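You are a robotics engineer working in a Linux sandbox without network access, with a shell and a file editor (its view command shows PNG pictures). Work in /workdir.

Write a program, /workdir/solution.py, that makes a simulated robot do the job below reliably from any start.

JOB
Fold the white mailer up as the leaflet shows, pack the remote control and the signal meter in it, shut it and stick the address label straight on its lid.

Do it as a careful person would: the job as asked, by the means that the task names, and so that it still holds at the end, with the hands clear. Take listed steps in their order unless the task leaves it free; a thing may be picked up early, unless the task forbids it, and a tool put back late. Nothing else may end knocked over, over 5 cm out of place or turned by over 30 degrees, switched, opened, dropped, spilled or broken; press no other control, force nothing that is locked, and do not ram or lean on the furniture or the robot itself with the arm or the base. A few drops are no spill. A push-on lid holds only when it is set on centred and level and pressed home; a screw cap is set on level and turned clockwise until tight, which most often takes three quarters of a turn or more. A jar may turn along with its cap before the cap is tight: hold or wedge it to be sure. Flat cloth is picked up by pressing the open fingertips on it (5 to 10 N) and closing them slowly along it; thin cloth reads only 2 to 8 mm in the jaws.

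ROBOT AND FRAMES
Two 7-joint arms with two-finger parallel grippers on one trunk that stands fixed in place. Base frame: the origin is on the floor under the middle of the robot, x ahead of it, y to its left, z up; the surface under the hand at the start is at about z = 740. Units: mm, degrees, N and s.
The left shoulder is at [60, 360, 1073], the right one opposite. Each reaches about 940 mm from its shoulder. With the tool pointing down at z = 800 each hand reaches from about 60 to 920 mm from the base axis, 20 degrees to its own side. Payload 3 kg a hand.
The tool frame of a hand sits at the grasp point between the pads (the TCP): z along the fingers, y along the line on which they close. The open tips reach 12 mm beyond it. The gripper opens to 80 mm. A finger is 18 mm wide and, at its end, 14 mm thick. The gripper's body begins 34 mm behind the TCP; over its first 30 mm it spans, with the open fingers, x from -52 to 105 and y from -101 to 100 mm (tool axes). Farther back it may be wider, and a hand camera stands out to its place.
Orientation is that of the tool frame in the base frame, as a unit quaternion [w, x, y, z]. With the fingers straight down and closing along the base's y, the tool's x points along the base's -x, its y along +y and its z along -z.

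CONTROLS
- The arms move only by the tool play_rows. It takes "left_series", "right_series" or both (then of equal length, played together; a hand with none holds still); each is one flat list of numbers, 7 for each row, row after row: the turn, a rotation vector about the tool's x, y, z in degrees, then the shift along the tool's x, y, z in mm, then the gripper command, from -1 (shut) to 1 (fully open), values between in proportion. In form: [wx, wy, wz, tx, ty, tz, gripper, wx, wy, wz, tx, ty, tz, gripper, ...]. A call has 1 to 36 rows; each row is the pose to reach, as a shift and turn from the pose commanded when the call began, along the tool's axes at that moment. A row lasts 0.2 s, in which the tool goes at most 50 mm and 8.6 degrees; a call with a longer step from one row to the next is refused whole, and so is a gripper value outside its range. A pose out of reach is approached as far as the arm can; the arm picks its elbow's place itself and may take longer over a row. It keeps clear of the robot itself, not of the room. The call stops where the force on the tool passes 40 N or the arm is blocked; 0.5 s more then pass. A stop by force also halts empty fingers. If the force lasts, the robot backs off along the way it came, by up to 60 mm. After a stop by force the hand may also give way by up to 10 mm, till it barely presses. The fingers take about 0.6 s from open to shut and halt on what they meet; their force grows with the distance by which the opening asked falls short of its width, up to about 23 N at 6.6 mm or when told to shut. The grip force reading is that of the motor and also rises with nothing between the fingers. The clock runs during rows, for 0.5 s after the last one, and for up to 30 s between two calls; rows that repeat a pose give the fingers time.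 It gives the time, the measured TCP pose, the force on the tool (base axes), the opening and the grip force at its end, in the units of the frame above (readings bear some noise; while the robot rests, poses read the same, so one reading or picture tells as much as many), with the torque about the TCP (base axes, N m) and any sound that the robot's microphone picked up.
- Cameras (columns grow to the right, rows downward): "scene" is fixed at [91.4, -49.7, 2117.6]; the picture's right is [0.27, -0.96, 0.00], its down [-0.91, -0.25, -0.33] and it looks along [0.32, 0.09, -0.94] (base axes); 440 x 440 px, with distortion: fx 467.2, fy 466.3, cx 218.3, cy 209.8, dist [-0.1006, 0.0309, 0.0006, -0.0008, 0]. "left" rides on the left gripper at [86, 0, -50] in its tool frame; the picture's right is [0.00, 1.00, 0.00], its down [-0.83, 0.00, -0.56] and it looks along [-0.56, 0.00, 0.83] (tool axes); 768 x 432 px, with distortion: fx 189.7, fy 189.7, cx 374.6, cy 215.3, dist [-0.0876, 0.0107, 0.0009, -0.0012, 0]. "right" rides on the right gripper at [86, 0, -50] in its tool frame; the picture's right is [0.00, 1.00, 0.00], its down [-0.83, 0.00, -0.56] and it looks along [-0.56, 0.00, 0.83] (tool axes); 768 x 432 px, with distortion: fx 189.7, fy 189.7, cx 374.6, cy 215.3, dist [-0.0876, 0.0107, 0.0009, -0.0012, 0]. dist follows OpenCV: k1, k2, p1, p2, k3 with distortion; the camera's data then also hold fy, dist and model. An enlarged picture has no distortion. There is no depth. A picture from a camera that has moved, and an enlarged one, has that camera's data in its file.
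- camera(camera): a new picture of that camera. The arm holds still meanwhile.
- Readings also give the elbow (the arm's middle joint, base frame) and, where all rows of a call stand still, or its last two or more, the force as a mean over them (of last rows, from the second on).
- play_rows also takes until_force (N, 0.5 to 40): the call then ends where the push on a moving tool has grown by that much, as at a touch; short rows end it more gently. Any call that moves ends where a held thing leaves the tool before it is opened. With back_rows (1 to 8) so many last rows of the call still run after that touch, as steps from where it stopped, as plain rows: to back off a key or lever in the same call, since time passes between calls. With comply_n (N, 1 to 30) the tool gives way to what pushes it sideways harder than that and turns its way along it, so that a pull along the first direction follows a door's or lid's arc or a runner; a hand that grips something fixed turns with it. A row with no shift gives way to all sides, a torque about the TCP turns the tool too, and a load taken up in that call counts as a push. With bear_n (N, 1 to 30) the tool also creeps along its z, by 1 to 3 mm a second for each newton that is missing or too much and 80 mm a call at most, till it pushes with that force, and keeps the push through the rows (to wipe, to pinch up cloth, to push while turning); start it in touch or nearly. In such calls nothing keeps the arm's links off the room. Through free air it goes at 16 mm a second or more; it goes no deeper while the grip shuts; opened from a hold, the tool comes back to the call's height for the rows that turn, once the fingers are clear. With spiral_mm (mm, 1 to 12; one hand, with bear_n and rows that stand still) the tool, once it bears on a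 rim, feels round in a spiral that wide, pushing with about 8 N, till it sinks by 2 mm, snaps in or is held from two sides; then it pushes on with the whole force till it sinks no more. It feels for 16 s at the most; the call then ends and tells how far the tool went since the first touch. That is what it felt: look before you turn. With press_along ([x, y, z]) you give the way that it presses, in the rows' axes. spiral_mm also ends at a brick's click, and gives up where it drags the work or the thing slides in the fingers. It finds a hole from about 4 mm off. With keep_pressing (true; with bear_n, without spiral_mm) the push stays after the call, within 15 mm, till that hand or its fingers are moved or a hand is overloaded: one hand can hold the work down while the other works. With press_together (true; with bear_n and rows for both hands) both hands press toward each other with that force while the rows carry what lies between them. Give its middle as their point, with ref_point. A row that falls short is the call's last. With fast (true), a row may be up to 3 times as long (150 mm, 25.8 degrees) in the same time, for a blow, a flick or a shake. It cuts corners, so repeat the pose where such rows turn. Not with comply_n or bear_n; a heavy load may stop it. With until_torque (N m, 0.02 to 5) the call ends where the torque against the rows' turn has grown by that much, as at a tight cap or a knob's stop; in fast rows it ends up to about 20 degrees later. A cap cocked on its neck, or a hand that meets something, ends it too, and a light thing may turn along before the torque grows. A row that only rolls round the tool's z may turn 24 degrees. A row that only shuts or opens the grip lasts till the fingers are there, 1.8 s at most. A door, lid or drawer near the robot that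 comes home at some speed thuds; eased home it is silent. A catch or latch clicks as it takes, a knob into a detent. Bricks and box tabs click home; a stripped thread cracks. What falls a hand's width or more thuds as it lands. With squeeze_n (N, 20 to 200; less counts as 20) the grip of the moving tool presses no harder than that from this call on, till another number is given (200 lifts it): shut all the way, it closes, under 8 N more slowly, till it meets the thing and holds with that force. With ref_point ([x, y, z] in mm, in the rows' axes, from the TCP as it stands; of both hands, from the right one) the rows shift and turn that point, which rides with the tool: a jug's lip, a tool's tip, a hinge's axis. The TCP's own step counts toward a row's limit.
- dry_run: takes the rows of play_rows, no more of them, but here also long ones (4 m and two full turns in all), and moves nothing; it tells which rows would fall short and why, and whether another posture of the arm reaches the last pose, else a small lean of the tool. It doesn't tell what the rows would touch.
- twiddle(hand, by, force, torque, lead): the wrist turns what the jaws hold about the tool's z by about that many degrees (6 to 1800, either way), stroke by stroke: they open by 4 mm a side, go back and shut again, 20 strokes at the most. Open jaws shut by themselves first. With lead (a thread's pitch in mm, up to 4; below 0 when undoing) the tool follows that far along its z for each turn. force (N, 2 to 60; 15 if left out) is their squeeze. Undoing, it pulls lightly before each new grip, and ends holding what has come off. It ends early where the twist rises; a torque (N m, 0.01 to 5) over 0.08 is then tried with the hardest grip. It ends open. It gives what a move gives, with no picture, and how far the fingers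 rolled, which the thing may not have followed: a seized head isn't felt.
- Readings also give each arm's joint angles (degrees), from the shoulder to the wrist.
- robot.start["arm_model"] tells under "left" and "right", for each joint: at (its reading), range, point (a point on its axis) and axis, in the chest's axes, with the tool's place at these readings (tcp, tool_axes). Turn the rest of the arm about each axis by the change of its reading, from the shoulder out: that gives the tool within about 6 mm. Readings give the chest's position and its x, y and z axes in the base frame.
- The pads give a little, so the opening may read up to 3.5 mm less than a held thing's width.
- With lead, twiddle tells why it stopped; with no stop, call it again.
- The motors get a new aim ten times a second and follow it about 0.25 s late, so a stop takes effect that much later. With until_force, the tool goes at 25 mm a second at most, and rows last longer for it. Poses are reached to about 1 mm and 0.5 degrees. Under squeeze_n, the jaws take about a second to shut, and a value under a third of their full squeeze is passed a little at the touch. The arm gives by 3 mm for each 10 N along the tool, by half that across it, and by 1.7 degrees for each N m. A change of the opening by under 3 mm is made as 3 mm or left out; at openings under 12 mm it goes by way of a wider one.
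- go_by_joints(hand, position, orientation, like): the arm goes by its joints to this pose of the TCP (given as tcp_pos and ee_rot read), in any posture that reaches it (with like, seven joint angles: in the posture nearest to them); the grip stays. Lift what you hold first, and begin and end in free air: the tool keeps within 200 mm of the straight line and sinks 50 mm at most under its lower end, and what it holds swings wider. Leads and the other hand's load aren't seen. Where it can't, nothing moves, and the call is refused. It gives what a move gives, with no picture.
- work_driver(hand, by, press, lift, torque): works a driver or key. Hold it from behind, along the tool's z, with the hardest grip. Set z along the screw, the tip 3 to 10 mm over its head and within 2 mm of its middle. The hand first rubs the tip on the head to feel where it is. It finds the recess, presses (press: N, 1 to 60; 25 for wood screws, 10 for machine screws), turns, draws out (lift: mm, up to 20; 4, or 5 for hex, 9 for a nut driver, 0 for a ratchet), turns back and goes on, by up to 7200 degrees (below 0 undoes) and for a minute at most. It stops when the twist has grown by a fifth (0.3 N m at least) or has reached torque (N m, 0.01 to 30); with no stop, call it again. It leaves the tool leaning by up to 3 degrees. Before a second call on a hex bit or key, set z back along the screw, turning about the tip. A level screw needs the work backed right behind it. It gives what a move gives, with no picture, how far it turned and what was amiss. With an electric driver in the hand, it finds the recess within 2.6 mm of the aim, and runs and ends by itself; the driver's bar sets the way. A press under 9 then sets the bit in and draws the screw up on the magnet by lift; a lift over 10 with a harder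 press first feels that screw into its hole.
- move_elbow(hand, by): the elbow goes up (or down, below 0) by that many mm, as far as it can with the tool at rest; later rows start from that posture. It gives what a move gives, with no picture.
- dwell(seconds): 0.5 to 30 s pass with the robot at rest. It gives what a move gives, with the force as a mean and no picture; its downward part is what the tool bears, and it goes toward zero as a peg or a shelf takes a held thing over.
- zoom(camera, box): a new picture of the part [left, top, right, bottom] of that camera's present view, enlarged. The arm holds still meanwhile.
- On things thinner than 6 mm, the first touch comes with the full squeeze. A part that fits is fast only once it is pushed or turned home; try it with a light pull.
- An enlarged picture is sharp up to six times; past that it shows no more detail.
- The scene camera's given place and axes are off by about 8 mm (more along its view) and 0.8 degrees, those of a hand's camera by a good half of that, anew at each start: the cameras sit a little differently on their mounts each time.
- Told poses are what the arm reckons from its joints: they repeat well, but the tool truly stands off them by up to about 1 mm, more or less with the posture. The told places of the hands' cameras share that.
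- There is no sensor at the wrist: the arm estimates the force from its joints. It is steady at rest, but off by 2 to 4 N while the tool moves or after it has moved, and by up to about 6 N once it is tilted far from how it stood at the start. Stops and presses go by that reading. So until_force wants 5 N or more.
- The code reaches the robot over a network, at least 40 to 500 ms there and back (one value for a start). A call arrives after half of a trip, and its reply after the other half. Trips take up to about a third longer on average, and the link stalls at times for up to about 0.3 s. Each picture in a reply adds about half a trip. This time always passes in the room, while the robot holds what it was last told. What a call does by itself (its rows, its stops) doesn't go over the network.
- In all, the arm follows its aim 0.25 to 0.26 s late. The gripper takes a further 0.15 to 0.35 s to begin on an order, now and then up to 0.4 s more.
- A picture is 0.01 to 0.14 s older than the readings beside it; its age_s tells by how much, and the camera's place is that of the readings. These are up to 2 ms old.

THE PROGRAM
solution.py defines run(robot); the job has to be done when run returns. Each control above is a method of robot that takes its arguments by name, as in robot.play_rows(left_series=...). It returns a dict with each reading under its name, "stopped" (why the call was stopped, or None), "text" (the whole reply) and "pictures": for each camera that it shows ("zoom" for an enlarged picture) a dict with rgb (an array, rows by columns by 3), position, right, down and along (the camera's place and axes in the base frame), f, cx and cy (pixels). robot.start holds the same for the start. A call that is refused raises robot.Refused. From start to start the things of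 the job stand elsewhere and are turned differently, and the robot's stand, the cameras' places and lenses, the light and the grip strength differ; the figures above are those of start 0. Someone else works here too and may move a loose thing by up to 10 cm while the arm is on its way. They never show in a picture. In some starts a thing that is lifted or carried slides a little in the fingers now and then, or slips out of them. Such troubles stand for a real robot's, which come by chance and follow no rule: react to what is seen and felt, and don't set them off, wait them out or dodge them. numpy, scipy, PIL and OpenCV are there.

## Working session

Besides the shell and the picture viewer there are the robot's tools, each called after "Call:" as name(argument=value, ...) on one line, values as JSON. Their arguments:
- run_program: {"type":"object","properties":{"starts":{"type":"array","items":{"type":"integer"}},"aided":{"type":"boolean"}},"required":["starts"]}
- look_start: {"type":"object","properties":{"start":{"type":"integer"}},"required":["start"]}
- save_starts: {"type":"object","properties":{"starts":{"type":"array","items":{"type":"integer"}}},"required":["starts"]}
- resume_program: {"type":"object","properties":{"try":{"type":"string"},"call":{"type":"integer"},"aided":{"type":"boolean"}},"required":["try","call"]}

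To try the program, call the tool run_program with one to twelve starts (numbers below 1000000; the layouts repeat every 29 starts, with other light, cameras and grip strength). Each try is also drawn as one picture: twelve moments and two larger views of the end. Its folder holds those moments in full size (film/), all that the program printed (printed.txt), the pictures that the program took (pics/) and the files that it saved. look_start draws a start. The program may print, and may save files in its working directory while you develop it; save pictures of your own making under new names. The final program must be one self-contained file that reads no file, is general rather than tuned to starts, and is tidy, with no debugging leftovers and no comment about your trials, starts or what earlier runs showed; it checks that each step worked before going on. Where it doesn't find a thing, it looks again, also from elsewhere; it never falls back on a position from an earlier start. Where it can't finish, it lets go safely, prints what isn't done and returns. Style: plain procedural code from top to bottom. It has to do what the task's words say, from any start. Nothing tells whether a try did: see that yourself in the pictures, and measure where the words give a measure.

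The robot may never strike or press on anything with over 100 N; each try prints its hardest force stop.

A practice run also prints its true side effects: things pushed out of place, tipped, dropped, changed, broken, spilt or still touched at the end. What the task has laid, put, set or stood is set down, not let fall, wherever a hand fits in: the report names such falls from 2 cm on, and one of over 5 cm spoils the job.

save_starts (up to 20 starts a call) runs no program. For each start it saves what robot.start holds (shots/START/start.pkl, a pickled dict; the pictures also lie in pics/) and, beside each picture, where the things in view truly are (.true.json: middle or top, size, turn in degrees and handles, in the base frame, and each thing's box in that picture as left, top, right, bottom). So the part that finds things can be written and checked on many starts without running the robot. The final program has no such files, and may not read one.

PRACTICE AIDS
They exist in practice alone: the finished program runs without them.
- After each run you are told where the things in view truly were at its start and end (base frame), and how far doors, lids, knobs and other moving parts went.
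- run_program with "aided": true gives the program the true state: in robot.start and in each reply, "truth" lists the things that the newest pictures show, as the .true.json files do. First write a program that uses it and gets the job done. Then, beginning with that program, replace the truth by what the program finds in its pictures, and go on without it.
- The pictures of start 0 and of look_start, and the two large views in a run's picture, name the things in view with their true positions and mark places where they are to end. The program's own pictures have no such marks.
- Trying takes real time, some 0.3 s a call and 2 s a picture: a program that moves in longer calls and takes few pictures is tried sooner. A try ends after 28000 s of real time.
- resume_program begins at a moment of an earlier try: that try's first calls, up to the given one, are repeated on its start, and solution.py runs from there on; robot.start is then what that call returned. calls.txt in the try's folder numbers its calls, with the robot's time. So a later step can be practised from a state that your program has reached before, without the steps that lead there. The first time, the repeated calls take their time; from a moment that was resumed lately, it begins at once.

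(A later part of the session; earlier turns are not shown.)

Call:
run_program(starts=[160,161,165,166], aided=true)

```text
start 160: the program ran to its end; ended at 1547 s after 675 calls; force stops 4, the hardest at 52 N; side effects: none; picture: runs/126_start160/film.png
truly, at the start (base frame, mm): white mailer middle [451.0, 2.0, 741.0], turned 169.0 degrees; remote control middle [366.0, 236.0, 748.0], turned 131.0 degrees; white mailer inside top [451.0, -2.0, 743.0], turned 169.0 degrees; signal meter middle [552.0, 160.0, 748.0], turned -10.0 degrees; address label middle [441.0, -396.0, 815.0], turned -114.0 degrees; white mailer left lid wing middle [526.0, -175.0, 741.0], turned to 0.0 degrees (shut 90.0, open 0.0); label feeder middle [479.0, -413.0, 777.0], turned -114.0 degrees; white mailer left back ear middle [550.0, -97.0, 741.0], turned to 0.0 degrees (shut 90.0, open 0.0); white mailer tuck flap middle [408.0, -230.0, 741.0], turned to -0.0 degrees (shut 90.0, open 0.0); white mailer lid middle [422.0, -156.0, 741.0], turned to -0.0 degrees (shut 90.0, open 0.0); white mailer back wall middle [436.0, -78.0, 741.0], turned to -0.0 degrees (shut 90.0, open 0.0); white mailer left wall top middle [607.0, -27.0, 741.0], turned to -0.0 degrees (shut 90.0, open 0.0); white mailer left inner wall middle [638.0, -33.0, 741.0], turned to -0.0 degrees (shut 90.0, open 0.0); white mailer left outer wall middle [575.0, -21.0, 741.0], turned to -0.0 degrees (shut 90.0, open 0.0); white mailer right lid wing middle [318.0, -136.0, 741.0], turned to 0.0 degrees (shut 90.0, open 0.0); white mailer left front ear middle [579.0, 59.0, 741.0], turned to -0.0 degrees (shut 90.0, open 0.0)
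truly, at the end (base frame, mm): white mailer middle [446.0, 61.0, 741.0], turned -180.0 degrees; white mailer inside top [446.0, 57.0, 743.0], turned -180.0 degrees; signal meter middle [442.0, 55.0, 767.0], turned -179.0 degrees; address label middle [424.0, 61.0, 800.0], turned -180.0 degrees; white mailer lid middle [446.0, 61.0, 798.0], turned to 91.5 degrees (shut 90.0, open 0.0); white mailer back wall middle [446.0, 11.0, 771.0], turned to 91.2 degrees (shut 90.0, open 0.0); white mailer left wall top middle [538.0, 62.0, 800.0], turned to 93.6 degrees (shut 90.0, open 0.0); white mailer front wall middle [445.0, 113.0, 771.0], turned to 89.3 degrees (shut 90.0, open 0.0); white mailer tuck flap middle [445.0, 110.0, 770.0], turned to 88.1 degrees (shut 90.0, open 0.0); white mailer left lid wing middle [530.0, 61.0, 777.0], turned to 90.8 degrees (shut 90.0, open 0.0); white mailer left inner wall middle [535.0, 62.0, 771.0], turned to 85.7 degrees (shut 90.0, open 0.0); white mailer right wall top middle [353.0, 61.0, 800.0], turned to 93.7 degrees (shut 90.0, open 0.0); white mailer left outer wall middle [542.0, 62.0, 771.0], turned to 89.5 degrees (shut 90.0, open 0.0); white mailer right back ear middle [353.0, 32.0, 769.0], turned to 89.5 degrees (shut 90.0, open 0.0); white mailer right lid wing middle [361.0, 60.0, 777.0], turned to 90.0 degrees (shut 90.0, open 0.0); white mailer right inner wall middle [357.0, 61.0, 771.0], turned to 85.6 degrees (shut 90.0, open 0.0)
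truly, parts that move: white mailer left lid wing turns from 90 (shut) to 0 (open) degrees: 0 at the start, 0 to 153.2 on the way, 90.8 at the end; white mailer left back ear turns from 90 (shut) to 0 (open) degrees: 0 at the start, -51.7 to 148 on the way, 89.5 at the end; white mailer tuck flap turns from 90 (shut) to 0 (open) degrees: -0 at the start, -0 to 115.9 on the way, 88.1 at the end; white mailer lid turns from 90 (shut) to 0 (open) degrees: -0 at the start, -140 to 91.5 on the way, 91.5 at the end; white mailer back wall turns from 90 (shut) to 0 (open) degrees: -0 at the start, -0 to 152.9 on the way, 91.2 at the end; white mailer left wall top turns from 90 (shut) to 0 (open) degrees: -0 at the start, -0.4 to 98.2 on the way, 93.6 at the end; white mailer left inner wall turns from 90 (shut) to 0 (open) degrees: -0 at the start, -0 to 110 on the way, 85.7 at the end; white mailer left outer wall turns from 90 (shut) to 0 (open) degrees: -0 at the start, -0.2 to 90.4 on the way, 89.5 at the end
Trouble: a flap slipped off the finger
Trouble: a move was stopped: stopped in row 6 (left hand): the force on the tool passed its limit at 40 N (the readings are from after the stop); the commanded pose is now the measured one
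Trouble: a move was stopped: stopped in row 3 (left hand): the force on the tool passed its limit at 40 N (the readings are from after the stop); the commanded pose is now the measured one
Trouble: a move was stopped: stopped in row 30 (left hand): the force on the tool passed its limit at 40 N (the readings are from after the stop); the commanded pose is now the measured one
The mailer is folded, packed, shut and labelled.
step 14 calls 675 t 1544.2

start 161: the program ran to its end; ended at 1137 s after 568 calls; force stops 2, the hardest at 49 N; side effects: none; picture: runs/126_start161/film.png
truly, at the start (base frame, mm): white mailer middle [436.0, -111.0, 741.0], turned -92.0 degrees; remote control middle [578.0, 227.0, 748.0], turned 97.0 degrees; white mailer inside top [440.0, -111.0, 743.0], turned -92.0 degrees; signal meter middle [644.0, 380.0, 748.0], turned -121.0 degrees; address label middle [692.0, -338.0, 815.0], turned -89.0 degrees; white mailer left inner wall middle [443.0, 79.0, 741.0], turned to -0.0 degrees (shut 90.0, open 0.0); white mailer right back ear middle [511.0, -229.0, 741.0], turned to 0.0 degrees (shut 90.0, open 0.0); white mailer left wall top middle [442.0, 47.0, 741.0], turned to -0.0 degrees (shut 90.0, open 0.0); white mailer right lid wing middle [592.0, -223.0, 741.0], turned to 0.0 degrees (shut 90.0, open 0.0); white mailer right outer wall middle [431.0, -236.0, 741.0], turned to -0.0 degrees (shut 90.0, open 0.0); white mailer right wall top middle [430.0, -269.0, 741.0], turned to -0.0 degrees (shut 90.0, open 0.0); white mailer left back ear middle [520.0, 1.0, 741.0], turned to 0.0 degrees (shut 90.0, open 0.0); white mailer right inner wall middle [428.0, -301.0, 741.0], turned to 0.0 degrees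 (shut 90.0, open 0.0); white mailer left outer wall middle [441.0, 14.0, 741.0], turned to -0.0 degrees (shut 90.0, open 0.0); white mailer back wall middle [517.0, -114.0, 741.0], turned to -0.0 degrees (shut 90.0, open 0.0); white mailer left lid wing middle [600.0, -11.0, 741.0], turned to 0.0 degrees (shut 90.0, open 0.0)
truly, at the end (base frame, mm): signal meter middle [477.0, 22.0, 767.0], turned -1.0 degrees; address label middle [496.0, 2.0, 800.0], turned 1.0 degrees; white mailer lid middle [474.0, 3.0, 798.0], turned to 91.5 degrees (shut 90.0, open 0.0); white mailer back wall middle [473.0, 54.0, 771.0], turned to 91.1 degrees (shut 90.0, open 0.0); white mailer right wall top middle [567.0, 5.0, 800.0], turned to 92.4 degrees (shut 90.0, open 0.0); white mailer front wall middle [475.0, -49.0, 771.0], turned to 89.3 degrees (shut 90.0, open 0.0); white mailer tuck flap middle [475.0, -46.0, 770.0], turned to 88.1 degrees (shut 90.0, open 0.0); white mailer right lid wing middle [559.0, 6.0, 777.0], turned to 89.4 degrees (shut 90.0, open 0.0); white mailer right inner wall middle [563.0, 4.0, 772.0], turned to 86.9 degrees (shut 90.0, open 0.0); white mailer right outer wall middle [570.0, 5.0, 771.0], turned to 89.5 degrees (shut 90.0, open 0.0); white mailer left wall top middle [381.0, 1.0, 800.0], turned to 93.6 degrees (shut 90.0, open 0.0); white mailer left front ear middle [382.0, -29.0, 770.0], turned to 89.4 degrees (shut 90.0, open 0.0); white mailer left lid wing middle [389.0, 2.0, 777.0], turned to 89.4 degrees (shut 90.0, open 0.0); white mailer left inner wall middle [385.0, 1.0, 771.0], turned to 85.7 degrees (shut 90.0, open 0.0); white mailer left outer wall middle [378.0, 1.0, 771.0], turned to 89.5 degrees (shut 90.0, open 0.0);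 label feeder middle [733.0, -337.0, 777.0], turned -89.0 degrees
truly, parts that move: white mailer left inner wall turns from 90 (shut) to 0 (open) degrees: -0 at the start, -0 to 109.8 on the way, 85.7 at the end; white mailer right back ear turns from 90 (shut) to 0 (open) degrees: 0 at the start, -40 to 147.6 on the way, 89.5 at the end; white mailer left wall top turns from 90 (shut) to 0 (open) degrees: -0 at the start, -0.4 to 98.2 on the way, 93.6 at the end; white mailer right lid wing turns from 90 (shut) to 0 (open) degrees: 0 at the start, 0 to 151.6 on the way, 89.4 at the end; white mailer right outer wall turns from 90 (shut) to 0 (open) degrees: -0 at the start, -0.2 to 90.5 on the way, 89.5 at the end; white mailer right wall top turns from 90 (shut) to 0 (open) degrees: -0 at the start, -0.4 to 92.8 on the way, 92.4 at the end; white mailer left back ear turns from 90 (shut) to 0 (open) degrees: 0 at the start, -40 to 147.8 on the way, 89.5 at the end; white mailer right inner wall turns from 90 (shut) to 0 (open) degrees: 0 at the start, 0 to 113.8 on the way, 86.9 at the end
Trouble: the side wall did not roll over the ears
Trouble: a move was stopped: stopped in row 26 (right hand): the force on the tool passed its limit at 46 N (the readings are from after the stop); the commanded pose is now the measured one
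The mailer is folded, packed, shut and labelled.
step 14 calls 568 t 1136.6

start 165: the program ran to its end; ended at 1231 s after 599 calls; force stops 0; side effects: none; picture: runs/126_start165/film.png
truly, at the start (base frame, mm): white mailer middle [468.0, 93.0, 741.0], turned 58.0 degrees; remote control middle [536.0, 320.0, 748.0], turned -159.0 degrees; white mailer inside top [464.0, 95.0, 743.0], turned 58.0 degrees; signal meter middle [608.0, 451.0, 748.0], turned 25.0 degrees; address label middle [558.0, -246.0, 815.0], turned -54.0 degrees; white mailer right lid wing middle [389.0, 269.0, 741.0], turned to 0.0 degrees (shut 90.0, open 0.0); white mailer right back ear middle [462.0, 233.0, 741.0], turned to 0.0 degrees (shut 90.0, open 0.0); white mailer right wall top middle [553.0, 227.0, 741.0], turned to -0.0 degrees (shut 90.0, open 0.0); white mailer right outer wall middle [535.0, 199.0, 741.0], turned to -0.0 degrees (shut 90.0, open 0.0); white mailer right inner wall middle [570.0, 254.0, 741.0], turned to -0.0 degrees (shut 90.0, open 0.0); white mailer lid middle [332.0, 179.0, 741.0], turned to -0.0 degrees (shut 90.0, open 0.0); white mailer back wall middle [399.0, 137.0, 741.0], turned to -0.0 degrees (shut 90.0, open 0.0); white mailer left wall top middle [383.0, -40.0, 741.0], turned to -0.0 degrees (shut 90.0, open 0.0); white mailer left outer wall middle [400.0, -13.0, 741.0], turned to -0.0 degrees (shut 90.0, open 0.0); white mailer left inner wall middle [366.0, -67.0, 741.0], turned to -0.0 degrees (shut 90.0, open 0.0); white mailer left front ear middle [473.0, -47.0, 741.0], turned to -0.0 degrees (shut 90.0, open 0.0)
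truly, at the end (base frame, mm): signal meter middle [428.0, 107.0, 767.0], turned -179.0 degrees; address label middle [446.0, 102.0, 800.0], turned 1.0 degrees; white mailer lid middle [423.0, 102.0, 798.0], turned to 91.5 degrees (shut 90.0, open 0.0); white mailer back wall middle [422.0, 153.0, 771.0], turned to 91.1 degrees (shut 90.0, open 0.0); white mailer right wall top middle [516.0, 104.0, 800.0], turned to 92.6 degrees (shut 90.0, open 0.0); white mailer front wall middle [424.0, 50.0, 771.0], turned to 89.3 degrees (shut 90.0, open 0.0); white mailer tuck flap middle [424.0, 53.0, 770.0], turned to 88.1 degrees (shut 90.0, open 0.0); white mailer right lid wing middle [508.0, 105.0, 777.0], turned to 90.3 degrees (shut 90.0, open 0.0); white mailer right inner wall middle [512.0, 104.0, 772.0], turned to 86.7 degrees (shut 90.0, open 0.0); white mailer right outer wall middle [519.0, 104.0, 771.0], turned to 89.5 degrees (shut 90.0, open 0.0); white mailer left wall top middle [331.0, 100.0, 800.0], turned to 93.7 degrees (shut 90.0, open 0.0); white mailer left front ear middle [331.0, 70.0, 770.0], turned to 89.4 degrees (shut 90.0, open 0.0); white mailer left lid wing middle [339.0, 101.0, 777.0], turned to 89.6 degrees (shut 90.0, open 0.0); white mailer left inner wall middle [334.0, 100.0, 771.0], turned to 85.6 degrees (shut 90.0, open 0.0); white mailer left outer wall middle [327.0, 100.0, 771.0], turned to 89.5 degrees (shut 90.0, open 0.0); label feeder middle [591.0, -222.0, 777.0], turned -54.0 degrees
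truly, parts that move: white mailer right lid wing turns from 90 (shut) to 0 (open) degrees: 0 at the start, 0 to 152.6 on the way, 90.3 at the end; white mailer right back ear turns from 90 (shut) to 0 (open) degrees: 0 at the start, -41.7 to 147.6 on the way, 89.5 at the end; white mailer right wall top turns from 90 (shut) to 0 (open) degrees: -0 at the start, -0.4 to 92.7 on the way, 92.6 at the end; white mailer right outer wall turns from 90 (shut) to 0 (open) degrees: -0 at the start, -0.1 to 90.4 on the way, 89.5 at the end; white mailer right inner wall turns from 90 (shut) to 0 (open) degrees: -0 at the start, -0 to 111.7 on the way, 86.7 at the end; white mailer lid turns from 90 (shut) to 0 (open) degrees: -0 at the start, -140 to 91.5 on the way, 91.5 at the end; white mailer back wall turns from 90 (shut) to 0 (open) degrees: -0 at the start, -0 to 150.1 on the way, 91.1 at the end; white mailer left wall top turns from 90 (shut) to 0 (open) degrees: -0 at the start, -0.4 to 98.2 on the way, 93.7 at the end
The mailer is folded, packed, shut and labelled.
step 14 calls 599 t 1229.6

start 166: the program ran to its end; ended at 1111 s after 532 calls; force stops 0; side effects: none; picture: runs/126_start166/film.png
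truly, at the start (base frame, mm): white mailer middle [556.0, 108.0, 741.0], turned 166.0 degrees; remote control middle [488.0, 390.0, 748.0], turned -57.0 degrees; white mailer inside top [555.0, 104.0, 743.0], turned 166.0 degrees; signal meter middle [770.0, 355.0, 748.0], turned 7.0 degrees; address label middle [523.0, -337.0, 815.0], turned -114.0 degrees; white mailer right lid wing middle [414.0, -22.0, 741.0], turned to 0.0 degrees (shut 90.0, open 0.0); white mailer right back ear middle [425.0, 58.0, 741.0], turned to 0.0 degrees (shut 90.0, open 0.0); white mailer lid middle [517.0, -48.0, 741.0], turned to -0.0 degrees (shut 90.0, open 0.0); white mailer tuck flap middle [499.0, -121.0, 741.0], turned to -0.0 degrees (shut 90.0, open 0.0); white mailer right front ear middle [463.0, 213.0, 741.0], turned to -0.0 degrees (shut 90.0, open 0.0); white mailer back wall middle [536.0, 29.0, 741.0], turned to -0.0 degrees (shut 90.0, open 0.0); white mailer right outer wall middle [434.0, 138.0, 741.0], turned to -0.0 degrees (shut 90.0, open 0.0); white mailer right wall top middle [402.0, 146.0, 741.0], turned to -0.0 degrees (shut 90.0, open 0.0); white mailer right inner wall middle [371.0, 154.0, 741.0], turned to -0.0 degrees (shut 90.0, open 0.0); white mailer left lid wing middle [620.0, -74.0, 741.0], turned to 0.0 degrees (shut 90.0, open 0.0); white mailer front wall middle [575.0, 186.0, 741.0], turned to 0.0 degrees (shut 90.0, open 0.0)
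truly, at the end (base frame, mm): signal meter middle [470.0, 20.0, 767.0], turned 178.0 degrees; address label middle [493.0, 15.0, 800.0], turned -2.0 degrees; white mailer lid middle [471.0, 16.0, 798.0], turned to 91.5 degrees (shut 90.0, open 0.0); white mailer back wall middle [472.0, 66.0, 771.0], turned to 91.1 degrees (shut 90.0, open 0.0); white mailer front wall middle [470.0, -37.0, 771.0], turned to 89.3 degrees (shut 90.0, open 0.0); white mailer right wall top middle [564.0, 13.0, 800.0], turned to 92.6 degrees (shut 90.0, open 0.0); white mailer tuck flap middle [470.0, -34.0, 770.0], turned to 88.0 degrees (shut 90.0, open 0.0); white mailer right lid wing middle [556.0, 15.0, 777.0], turned to 89.7 degrees (shut 90.0, open 0.0); white mailer right inner wall middle [560.0, 13.0, 772.0], turned to 86.7 degrees (shut 90.0, open 0.0); white mailer left wall top middle [378.0, 17.0, 800.0], turned to 93.2 degrees (shut 90.0, open 0.0); white mailer right outer wall middle [567.0, 13.0, 771.0], turned to 89.5 degrees (shut 90.0, open 0.0); white mailer left lid wing middle [387.0, 18.0, 777.0], turned to 90.3 degrees (shut 90.0, open 0.0); white mailer left front ear middle [378.0, -12.0, 770.0], turned to 89.4 degrees (shut 90.0, open 0.0); white mailer left inner wall middle [382.0, 17.0, 771.0], turned to 86.1 degrees (shut 90.0, open 0.0); white mailer left outer wall middle [375.0, 18.0, 771.0], turned to 89.5 degrees (shut 90.0, open 0.0); label feeder middle [560.0, -354.0, 777.0], turned -114.0 degrees
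truly, parts that move: white mailer right lid wing turns from 90 (shut) to 0 (open) degrees: 0 at the start, 0 to 155.4 on the way, 89.7 at the end; white mailer right back ear turns from 90 (shut) to 0 (open) degrees: 0 at the start, -42.3 to 148.1 on the way, 89.5 at the end; white mailer lid turns from 90 (shut) to 0 (open) degrees: -0 at the start, -140 to 91.5 on the way, 91.5 at the end; white mailer tuck flap turns from 90 (shut) to 0 (open) degrees: -0 at the start, -0 to 112.6 on the way, 88 at the end; white mailer right front ear turns from 90 (shut) to 0 (open) degrees: -0 at the start, -31.3 to 144.7 on the way, 89.4 at the end; white mailer back wall turns from 90 (shut) to 0 (open) degrees: -0 at the start, -0 to 150.3 on the way, 91.1 at the end; white mailer right outer wall turns from 90 (shut) to 0 (open) degrees: -0 at the start, -1.8 to 90.5 on the way, 89.5 at the end; white mailer right wall top turns from 90 (shut) to 0 (open) degrees: -0 at the start, -0.4 to 92.9 on the way, 92.6 at the end
The mailer is folded, packed, shut and labelled.
step 14 calls 532 t 1110.1
```

```bash
cd /workdir; grep -E "####|==|TROUBLE" runs/126_start160/log.txt | cut -c1-220 | head -60; echo; grep -E "####|TROUBLE" runs/126_start161/log.txt | cut -c1-220 | head -40
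```

```text
[3 2s] == find cpu 0.8 box True 0.00 [444.   0. 170.]
[3 2s] == find cpu 0.6 leaflet True 0.00 [708.  20. -86.]
[3 2s] == find cpu 1.2 label True 0.00 [ 440. -400. -110.]
[3 2s] == find cpu 0.7 remote True 0.00 [368. 236. -50.]
[3 2s] == find cpu 0.7 meter True 0.00 [548. 164. -10.]
[18 28s] == calibrate cpu 1.4 [450.6   2.3 169.4] box err uv[ 0.4 -0.2] yaw 0.4 (age 0) mounts [ 4.  -2.3 -7.8  0.2 -0.3 -0.1 -3.   5.1  0.9 -0.1 -0.1  0.3]
[18 28s] == find cpu 0.6 leaflet True 0.00 [712.  24. -86.]
[18 28s] == find cpu 1.1 label True 0.00 [ 440. -392. -110.]
[18 28s] == find cpu 0.7 remote True 0.00 [364. 236. -50.]
[18 28s] == find cpu 0.7 meter True 0.00 [552. 160. -10.]
[18 28s] == survey cpu 8.8 edge 242.0 ends (np.float64(-672.0), np.float64(520.0)) leaflet [712.  24. -86.] box [450.6   2.3 169.4] box err uv[ 0.4 -0.2] yaw 0.4 (age 0); remote [364. 236. -50.] remote err uv[1.3 1.5] ya
[18 28s] #### step 1 raising the front wall
[18 28s] == work_place cpu 1.8 front [ 450.6    2.3 -190.6] -> [430. -64. -90.]
[22 42s] == find cpu 0.7 meter True 0.00 [552. 160. -10.]
[23 42s] == relocate cpu 0.7 meter moved 6.0 [557.8 158.8 -10.1] meter err uv[ 5.9 -0.2] yaw -0.1 (age 0)
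[25 46s] == find cpu 0.6 meter True 0.00 [552. 160. -10.]
[26 46s] == relocate cpu 0.7 meter moved 2.3 [559.9 159.5 -10.2] meter err uv[7.8 0.8] yaw -0.2 (age 0)
[41 79s] == fit_box cpu 0.3 [450.1   2.4 169.4] share 0.97 box err uv[ 1.  -0.2] yaw 0.4 (age 0) 
[41 79s] == work_place cpu 1.9 front [ 450.1    2.4 -190.6] -> [422.  16. -90.]
[45 90s] == find cpu 0.6 remote True 0.00 [364. 236. -50.]
[46 90s] == relocate cpu 0.7 remote moved 3.5 [366.  235.1 -48.7] remote err uv[-0.7  0.6] yaw 0.3 (age 0)
[48 94s] == find cpu 0.6 remote True 0.00 [364. 236. -50.]
[49 94s] == relocate cpu 0.7 remote moved 2.1 [367.1 236.5 -49. ] remote err uv[-0.4 -1.2] yaw 0.0 (age 0)
[64 125s] == fit_box cpu 0.3 [450.2   2.4 169.4] share 0.97 box err uv[ 0.8 -0.3] yaw 0.4 (age 0) 
[64 125s] == work_place cpu 1.9 front [ 450.2    2.4 -190.6] -> [422.  16. -90.]
[83 177s] == fit_box cpu 0.3 [430.3  15.8 -91.9] share 0.95 box err uv[ 0.3 -0.7] yaw 0.1 (age 0) 
[83 177s] == work_place cpu 0.5 front [430.3  15.8 -91.9] -> [430.3  15.8 -91.9]
[104 218s] TROUBLE a flap slipped off the finger  achieve:1888 raise_front_wall:1262 pry_up:1233
[112 238s] == fit_box cpu 1.0 [436.6  15.9 -91.5] share 0.94 box err uv[-0.8 -0.5] yaw 0.5 (age 0) 
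[112 238s] == work_place cpu 0.5 front [436.6  15.9 -91.5] -> [436.6  15.9 -91.5]
[131 276s] TROUBLE a move was stopped: stopped in row 6 (left hand): the force on the tool passed its limit at 40 N (the readings are from after the stop); the commanded pose is now the measured one  achieve:1888 raise_f
[139 295s] == fit_box cpu 1.0 [439.6  17.  -90.2] share 0.94 box err uv[ 0.  -0.4] yaw -0.2 (age 0) 
[139 295s] == work_place cpu 1.8 front [439.6  17.  -90.2] -> [422.  56. -90.]
[156 330s] == fit_box cpu 0.4 [429.3  56.1 -91.7] share 0.95 box err uv[-0.1 -0.7] yaw 0.3 (age 0) 
[156 330s] == work_place cpu 0.5 front [429.3  56.1 -91.7] -> [429.3  56.1 -91.7]
[199 418s] == fit_box cpu 1.0 [425.6  57.6 -91.4] share 0.94 box err uv[-0.5 -0.4] yaw -0.4 (age 0) front=92 lfe=-14/-15 rfe=-14
[199 418s] #### step 2 creasing the tuck flap
[199 418s] == work_place cpu 1.5 flaps [425.6  57.6 -91.4] -> [342.  24. -90.]
[214 453s] == fit_box cpu 0.3 [339.2  24.9 -89.9] share 0.96 box err uv[ 0.1 -0.8] yaw 0.1 (age 0) front=92 lfe=-14 rfe=-14
[214 453s] == work_place cpu 0.6 flaps [339.2  24.9 -89.9] -> [339.2  24.9 -89.9]
[248 530s] == fit_box cpu 1.0 [338.9  26.1 -90.1] share 0.96 box err uv[-0.1 -1.1] yaw -0.1 (age 0) front=92 tuck=71/67 lfe=-14 rfe=-14
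[248 530s] #### step 3 creasing the wings
[248 530s] == work_place cpu 0.5 flaps [338.9  26.1 -90.1] -> [338.9  26.1 -90.1]
[276 587s] == fit_box cpu 1.1 [338.1  28.  -90.3] share 0.94 box err uv[-0.  -0.9] yaw -0.3 (age 0) front=92 tuck=71/67 lw=94/91 lfe=-15 rw=94/91 rfe=-14
[276 587s] #### step 4 raising the back wall
[276 587s] == work_place cpu 1.2 ears [338.1  28.  -90.3] -> [446.  32. -90.]
[291 620s] == fit_box cpu 0.4 [444.1  31.7 -89.5] share 0.95 box err uv[-0.7  0.1] yaw 0.5 (age 0) front=92 tuck=71/67 lw=93/91 lfe=-15 rw=94/91 rfe=-14/-15
[291 620s] == work_place cpu 0.6 ears [444.1  31.7 -89.5] -> [444.1  31.7 -89.5]
[298 635s] TROUBLE a move was stopped: stopped in row 3 (left hand): the force on the tool passed its limit at 40 N (the readings are from after the stop); the commanded pose is now the measured one  achieve:1888 raise_b
[305 648s] == fit_box cpu 3.4 [443.5  31.9 -89.3] share 0.94 box err uv[-0.9 -0.5] yaw -0.3 (age 0) front=84 tuck=71/67 lw=94/91 lfe=-15 rw=94/91 rfe=-14
[305 648s] == work_place cpu 0.7 ears [443.5  31.9 -89.3] -> [443.5  31.9 -89.3]
[334 714s] == fit_box cpu 3.5 [443.4  32.7 -89.3] share 0.91 box err uv[-0.7 -0.6] yaw -0.3 (age 0) front=83 back=85/84 lid=-76/-76 tuck=71/67 lw=93/91 lfe=-15 lbe=-27/-28 rw=93/90 rfe=-14 rbe=-25/-26
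[334 714s] #### step 5 folding the ears in
[334 714s] == work_place cpu 0.7 ears [443.4  32.7 -89.3] -> [443.4  32.7 -89.3]
[368 811s] == fit_box cpu 1.1 [442.2  33.1 -89.7] share 0.92 box err uv[-1.1 -0.8] yaw 0.3 (age 0) front=90 back=84/84 lid=-76/-77 tuck=71/67 lw=94/91 lfe=-15 lbe=-28/-28 rw=93/90 rfe=90/86 rbe=90/88
[368 811s] #### step 6 folding the ears in
[368 811s] == work_place cpu 0.6 ears [442.2  33.1 -89.7] -> [442.2  33.1 -89.7]
[402 906s] == fit_box cpu 1.0 [441.4  32.6 -89.6] share 0.94 box err uv[-0.6 -0.6] yaw 0.4 (age 0) front=90 back=84/85 lid=-77/-77 tuck=71/67 lw=93/91 lfe=90/86 lbe=90/88 rw=93/90 rfe=90/86 rbe=90/88
[402 906s] #### step 7 rolling a side wall
[402 906s] == work_place cpu 0.4 right [441.4  32.6 -89.6] -> [441.4  32.6 -89.6]

[21 28s] #### step 1 raising the front wall
[64 105s] #### step 2 creasing the tuck flap
[114 197s] #### step 3 creasing the wings
[141 243s] #### step 4 raising the back wall
[170 296s] #### step 5 folding the ears in
[204 382s] #### step 6 folding the ears in
[238 466s] #### step 7 rolling a side wall
[307 601s] #### step 8 rolling a side wall
[336 667s] TROUBLE the side wall did not roll over the ears  achieve:1888 <lambda>:1914 roll_side:1406 seat_tab:1421
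[377 752s] #### step 9 packing the remote
[403 792s] #### step 10 packing the meter
[444 866s] #### step 11 swinging the lid up
[467 926s] #### step 12 shutting the lid
[476 955s] TROUBLE a move was stopped: stopped in row 26 (right hand): the force on the tool passed its limit at 46 N (the readings are from after the stop); the commanded pose is now the measured one  achieve:1888 <lamb
[502 1016s] #### step 13 laying the label on the lid
[536 1089s] #### step 14 sticking the label on
```

```bash
cd /workdir && grep -E "TROUBLE" runs/126_start160/log.txt runs/126_start161/log.txt | sed 's/the force on the tool.*measured one//' ; dev/L 126_start160 "^\[83 " "^\[139 " 200 | tail -70
```

```text
runs/126_start160/log.txt:[104 218s] TROUBLE a flap slipped off the finger  achieve:1888 raise_front_wall:1262 pry_up:1233
runs/126_start160/log.txt:[131 276s] TROUBLE a move was stopped: stopped in row 6 (left hand):   achieve:1888 raise_front_wall:1262 pry_up:1231 move:162
runs/126_start160/log.txt:[298 635s] TROUBLE a move was stopped: stopped in row 3 (left hand):   achieve:1888 raise_back_wall:1306 hold_down:1209 go:170 move:162
runs/126_start160/log.txt:[597 1374s] TROUBLE a move was stopped: stopped in row 30 (left hand):   achieve:1888 <lambda>:1931 tuck_in:1654 go:170 move:162
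runs/126_start161/log.txt:[336 667s] TROUBLE the side wall did not roll over the ears  achieve:1888 <lambda>:1914 roll_side:1406 seat_tab:1421
runs/126_start161/log.txt:[476 955s] TROUBLE a move was stopped: stopped in row 26 (right hand):   achieve:1888 <lambda>:1931 tuck_in:1654 go:170 move:162
[83] == fit_box cpu 0.3 [430.3 15.8 -91.9] share 0.95 box err uv[0.3 -0.7] yaw 0.1 (age 0) 
[87] hold_down:1209 | l [-15.9 29.5 42.9] F[0.5 0.9 2] w80.0 q[6 28 32 138 34 7 -92] 
[88] hold_down:1209 | l [-16.7 29.8 11.4] F[0.4 0.1 2.1] w80.0 q[6 34 32 136 34 3 -94] 
[89] hold_down:1209 | l [-16.5 30 6.8] F[1.6 -1.4 5] w80.0 q[6 35 32 136 33 2 -94] 
[90] bear:223 | l [-16.5 30 6.3] F[0.1 -7.4 29.2] w80.0 q[6 35 31 136 33 2 -94] 
[91] bear:223 | l [-16.5 30 6.4] F[0.8 0.2 26.9] w80.0 q[6 35 32 136 33 2 -94] 
[92] feel_table:211 | r [16.4 -129.5 42.8] F[-0.2 -1 -0.1] w0.0 q[92 21 -28 145 105 18 -123] 
[93] feel_table:211 | r [16.7 -129.6 8.9] F[0.1 -1.5 0] w0.0 q[111 35 -46 144 113 32 -123] 
[94] feel_table:212 | r [16.8 -129.2 4.1] F[0 -0.9 -0.8] w0.0 q[113 37 -48 143 114 34 -123] STOP row 7 (right hand): passed its limit at 52 N 
[95] feel_table:216 | r [16.7 -129.1 6.9] F[-0.5 -1 -0.8] w0.0 q[113 37 -48 144 114 34 -122] 
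[96] pry_up:1229 | r [16.8 -125.7 4.8] F[0.3 -0.6 0.3] w0.0 q[114 38 -49 143 114 35 -122] 
[97] edge_on:199 | r [16.6 -123.8 4.8] F[-0.4 -0.9 0.2] w0.0 q[119 42 -54 144 114 40 -120] 
[98] edge_on:199 | r [16.4 -122.9 4.7] F[0.3 -1.6 0.2] w0.0 q[119 42 -54 144 114 40 -120] 
[99] edge_on:199 | r [16.5 -121.4 4.4] F[0.5 -1.7 0.4] w0.0 q[119 43 -54 144 114 40 -120] box@[-0.3 2.7 2]-0
[100] edge_on:199 | r [16.6 -121.1 4.2] F[-0.4 -1.5 -0.1] w0.0 q[121 45 -56 144 115 42 -118] 
[101] edge_on:199 | r [16.3 -119.8 4.2] F[0.6 -1.8 -0.7] w0.0 q[122 46 -57 144 115 44 -118] box@[-0.4 4.7 1]-0
[102] edge_on:199 | r [16 -118.9 4.1] F[0.8 -2.7 -0.4] w0.0 q[122 46 -57 144 115 44 -118] 
[103] edge_on:199 | r [16.3 -118.1 4] F[0.9 -2.1 3.5] w0.0 q[123 48 -58 144 115 45 -117] box@[0.5 6.7 1]1
[104] pry_up:1231 | r [16.2 -98.8 46.4] F[-0.8 -1.3 -0.6] w0.0 q[128 47 -67 145 107 48 -112] 
[104] TROUBLE a flap slipped off the finger achieve:1888 raise_front_wall:1262 pry_up:1233
[105] lift_off:228 | r [16.4 -98.9 76] F[-1.2 -0.2 -0.9] w0.0 q[133 44 -73 147 102 48 -108] SHORT r row 3 (row 3: the arm would meet the other arm; short by 13.0 mm and 0.0 degrees) 
[106] lift_off:228 | l [-17 30.4 188.5] F[-2 0.2 1.4] w80.0 q[-47 19 82 142 0 24 -59] 
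[107] lift_off:228 | r [16.8 -98.4 188.9] F[-0.3 -1.3 -1.1] w0.0 q[153 41 -101 150 81 52 -94] 
[112] == fit_box cpu 1.0 [436.6 15.9 -91.5] share 0.94 box err uv[-0.8 -0.5] yaw 0.5 (age 0) 
[116] hold_down:1209 | l [-16.3 29.2 42.7] F[-0.4 -1.3 2.3] w80.0 q[7 28 31 137 36 8 -94] 
[117] hold_down:1209 | l [-16.8 29.9 11.5] F[-0.6 -0.1 1.7] w80.0 q[7 34 31 135 36 4 -96] 
[118] hold_down:1209 | l [-16.8 29.9 6.7] F[-1.3 0.6 5.1] w80.0 q[7 35 31 135 35 3 -96] 
[119] bear:223 | l [-16.8 29.9 6.2] F[-2.7 -5 28.9] w80.0 q[7 35 31 135 35 3 -96] 
[120] bear:223 | l [-16.8 29.9 6.3] F[-1.3 0.5 27.4] w80.0 q[7 35 31 135 35 3 -96] 
[121] feel_table:211 | r [16 -129.9 43.3] F[0.4 -1.8 0.6] w0.0 q[88 20 -25 144 102 17 -123] 
[122] feel_table:211 | r [16.7 -130 9.3] F[-0.4 -1.3 0] w0.0 q[106 33 -43 143 111 30 -124] 
[123] feel_table:212 | r [16.5 -129.7 4.1] F[0.2 -1.4 9.7] w0.0 q[110 36 -46 143 113 33 -124] 
[124] feel_table:216 | r [16.6 -130 7.3] F[-0.7 -1.7 -0.3] w0.0 q[110 35 -46 143 112 32 -123] 
[125] pry_up:1229 | r [16.5 -125.7 5.5] F[-0.5 -2 -0.2] w0.0 q[112 38 -49 143 112 35 -122] 
[126] edge_on:199 | r [16.5 -123.3 4.5] F[0.3 -1.7 -0.5] w0.0 q[118 42 -54 143 113 40 -120] 
[127] edge_on:199 | r [16.1 -122.9 4.9] F[0.2 -1.8 -0.6] w0.0 q[117 42 -54 143 113 40 -120] 
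[128] edge_on:199 | r [16.4 -122.8 4.8] F[-0.6 -4.2 -0.5] w0.0 q[117 42 -54 143 113 40 -120] 
[129] edge_on:199 | r [16.4 -122.5 4.4] F[0.5 -7.5 2] w0.0 q[119 44 -55 143 113 42 -119] 
[130] edge_on:199 | r [16.3 -122.3 4.4] F[2.5 -10.4 4.6] w0.0 q[120 45 -56 143 113 43 -118] 
[131] pry_up:1231 | r [16.6 -118.4 20] F[-0.2 -0.3 -0.4] w0.0 q[122 43 -59 144 110 43 -116] STOP row 6 (left hand): passed its limit at 40 N front=3 box@[-1.2 3.4 2]1
[131] TROUBLE a move was stopped: stopped in row 6 (left hand): the force on the tool passed its limit at 40 N (the readings are from after the stop); the commanded pose is now the measured one achiev
[132] lift_off:228 | r [17 -119.1 84.7] F[-1 -1.4 -1.6] w0.0 q[132 32 -71 148 96 38 -109] SHORT r row 5 (row 5: the arm would meet the other arm; short by 5.0 mm and 0.0 degrees) 
[133] lift_off:228 | l [-17 30.6 189] F[-0.8 1.1 2.5] w80.0 q[4 4 33 139 34 29 -85] 
[134] lift_off:228 | r [16.4 -119.2 190.4] F[0.3 -1.2 -0.4] w0.0 q[160 34 -105 152 76 45 -91] 
```

```bash
cd /workdir && sed -n 1,113p src/e_fold.py
```

```text
# ---------------------------------------------------------------- sliding the mailer about

def in_corner(where, corner, axes, gap, z):
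    """Shut fingers in a corner between an ear and a side wall of the flat blank."""
    half = abs(spin(where[2]).T @ axes)[:2, :2] @ (9, 13)
    return at(*corner * (half + (140.2, 53.8) + gap), z, axes, 0, where=where)


def slide_blank(grips, path):
    """Carry the blank along between fingers that stand in two opposite corners, just clear of the table."""
    def both(places, *spots):
        return {hand: [in_corner(where, *grip, gap, table[hand] + z) for where in places for gap, z in spots]
                for hand, grip in grips.items()}

    bring_hands({hand: in_corner(path[0], *grip, 5, 170) for hand, grip in grips.items()})
    table = feel_table({hand: in_corner(path[0], *grip, 5, 0) for hand, grip in grips.items()})
    move(both(path[:1], (5, 1.5), (2.2, 1.5)), mm=2.5)
    move(both(path, (2.2, 1.5)), mm=4.5)
    move(both(path[-1:], (2.2, 1.5), (5.5, 2), (5.5, 6), (5.5, 60)), mm=20)
    set_place("box", path[-1])


def wall_grip(hand, z=38, opening=0, where=None, u=64):
    """Fingers astride the standing front wall."""
    return at(SIDE[hand] * u, -53, z, tool(mirrored(hand, 0), 18, mirrored(hand, 180), where), opening, where=where)


def pinch_card(hand):
    if jaws(hand, 0, 5) < 1.0:
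        raise Trouble("the card was not between the fingers")


def lead_card(hand, way, mm):
    if not go(hand, *way, mm=mm):
        raise Trouble("the card slipped out of the fingers")


def drag(path):
    """Take the mailer along a path by its front wall."""
    hand = max(HANDS, key=lambda hand: min(
        400 + (hand == "right"), *(np.linalg.norm((wall_grip(hand, where=where, u=100)[0] - SHOULDER[hand])[:2])
                                   for where in path)))
    bring_hands({hand: wall_grip(hand, 170, 26, u=30), OTHER[hand]: aside(OTHER[hand])})
    go(hand, wall_grip(hand, 75, 26, u=30))
    go(hand, wall_grip(hand, 42, 26, u=30), mm=10)
    pinch_card(hand)
    lead_card(hand, [wall_grip(hand, 42, where=where, u=30) for where in path], 15)
    set_place("box", path[-1])
    jaws(hand, 22)
    go(hand, wall_grip(hand, 90, 22, u=30), mm=20)


def make_ready(stage, shunned=()):
    """Bring the mailer to a place with room for a stage, and move loose things out of that room."""
    facing = mirrored(world["front hand"], 0) if stage == "lid" else -90
    nudges = 0
    for _ in range(12):
        start = np.append(place("box")[:2], facing + wrap(world["box", "yaw"] - facing))
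        goal = work_place(stage, start, facing, shunned)
        near = np.all(abs(goal - start) < (18, 18, 6))
        if near and nudges > 2:
            goal = start
        path, plan = [], None
        if world["front"] < 60 and np.any(goal != start):
            plan = plan_slide(start, goal + near * np.sign(goal - start) * PLAY)
            path = [where for _, places in plan for where in places]
        elif np.any(goal != start):
            path = between(start, (*goal[:2], start[2] + wrap(goal[2] - start[2])))
        taken = room_taken(stage, goal, path)
        in_the_way = [name for name in loose_items() if np.any(taken & covered([footprint(name)], place(name)))]
        if not in_the_way and not path:
            return
        try:
            if in_the_way:
                park(in_the_way[0], taken)
            elif plan:
                slide_blank(*plan[0])
            else:
                drag(path)
        except (Trouble, arm["robot"].Refused) as trouble:
            recover(trouble)
        nudges += near and not in_the_way
        look({})
    raise Trouble("the mailer could not be brought to a free place")


# ---------------------------------------------------------------- creasing the flat flaps

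def on_flap(angle, radius, above):
    """Distance from the crease and height of a point by a flap that stands at an angle."""
    return radius * unit(angle) + above * unit(angle + 90) + (0, 1.5)


def flap_finger(u, v, azimuth, camera, lean=0):
    """Gives the poses that put the outer corner of the leading finger at a distance from a crease and a height."""
    axes = leaning(camera, lean)
    lead = -np.sign(along_box(axes[:, 1])[:2] @ unit(azimuth))

    def finger(distance, z, opening=0):
        return lowest_at(*(distance * unit(azimuth) + (u, v)), z, axes, opening, lead * (opening / 2 + 13))
    return finger


def hold_down(hand, u, v, axes, against=(0, 0), opening=80, newtons=28):
    """Pin the card to the table with open fingers, leaning against the push that is to come."""
    for z, mm in ((40, 40), (9, 11), (3, 2)):
        go(hand, lowest_at(u, v, z, axes, opening), mm=mm)
    bear(hand, newtons)
    bear(hand, newtons, spin(world["box", "yaw"]) @ np.append((force(hand)[:2] - against) / 3.5, 0), rows=3)
```

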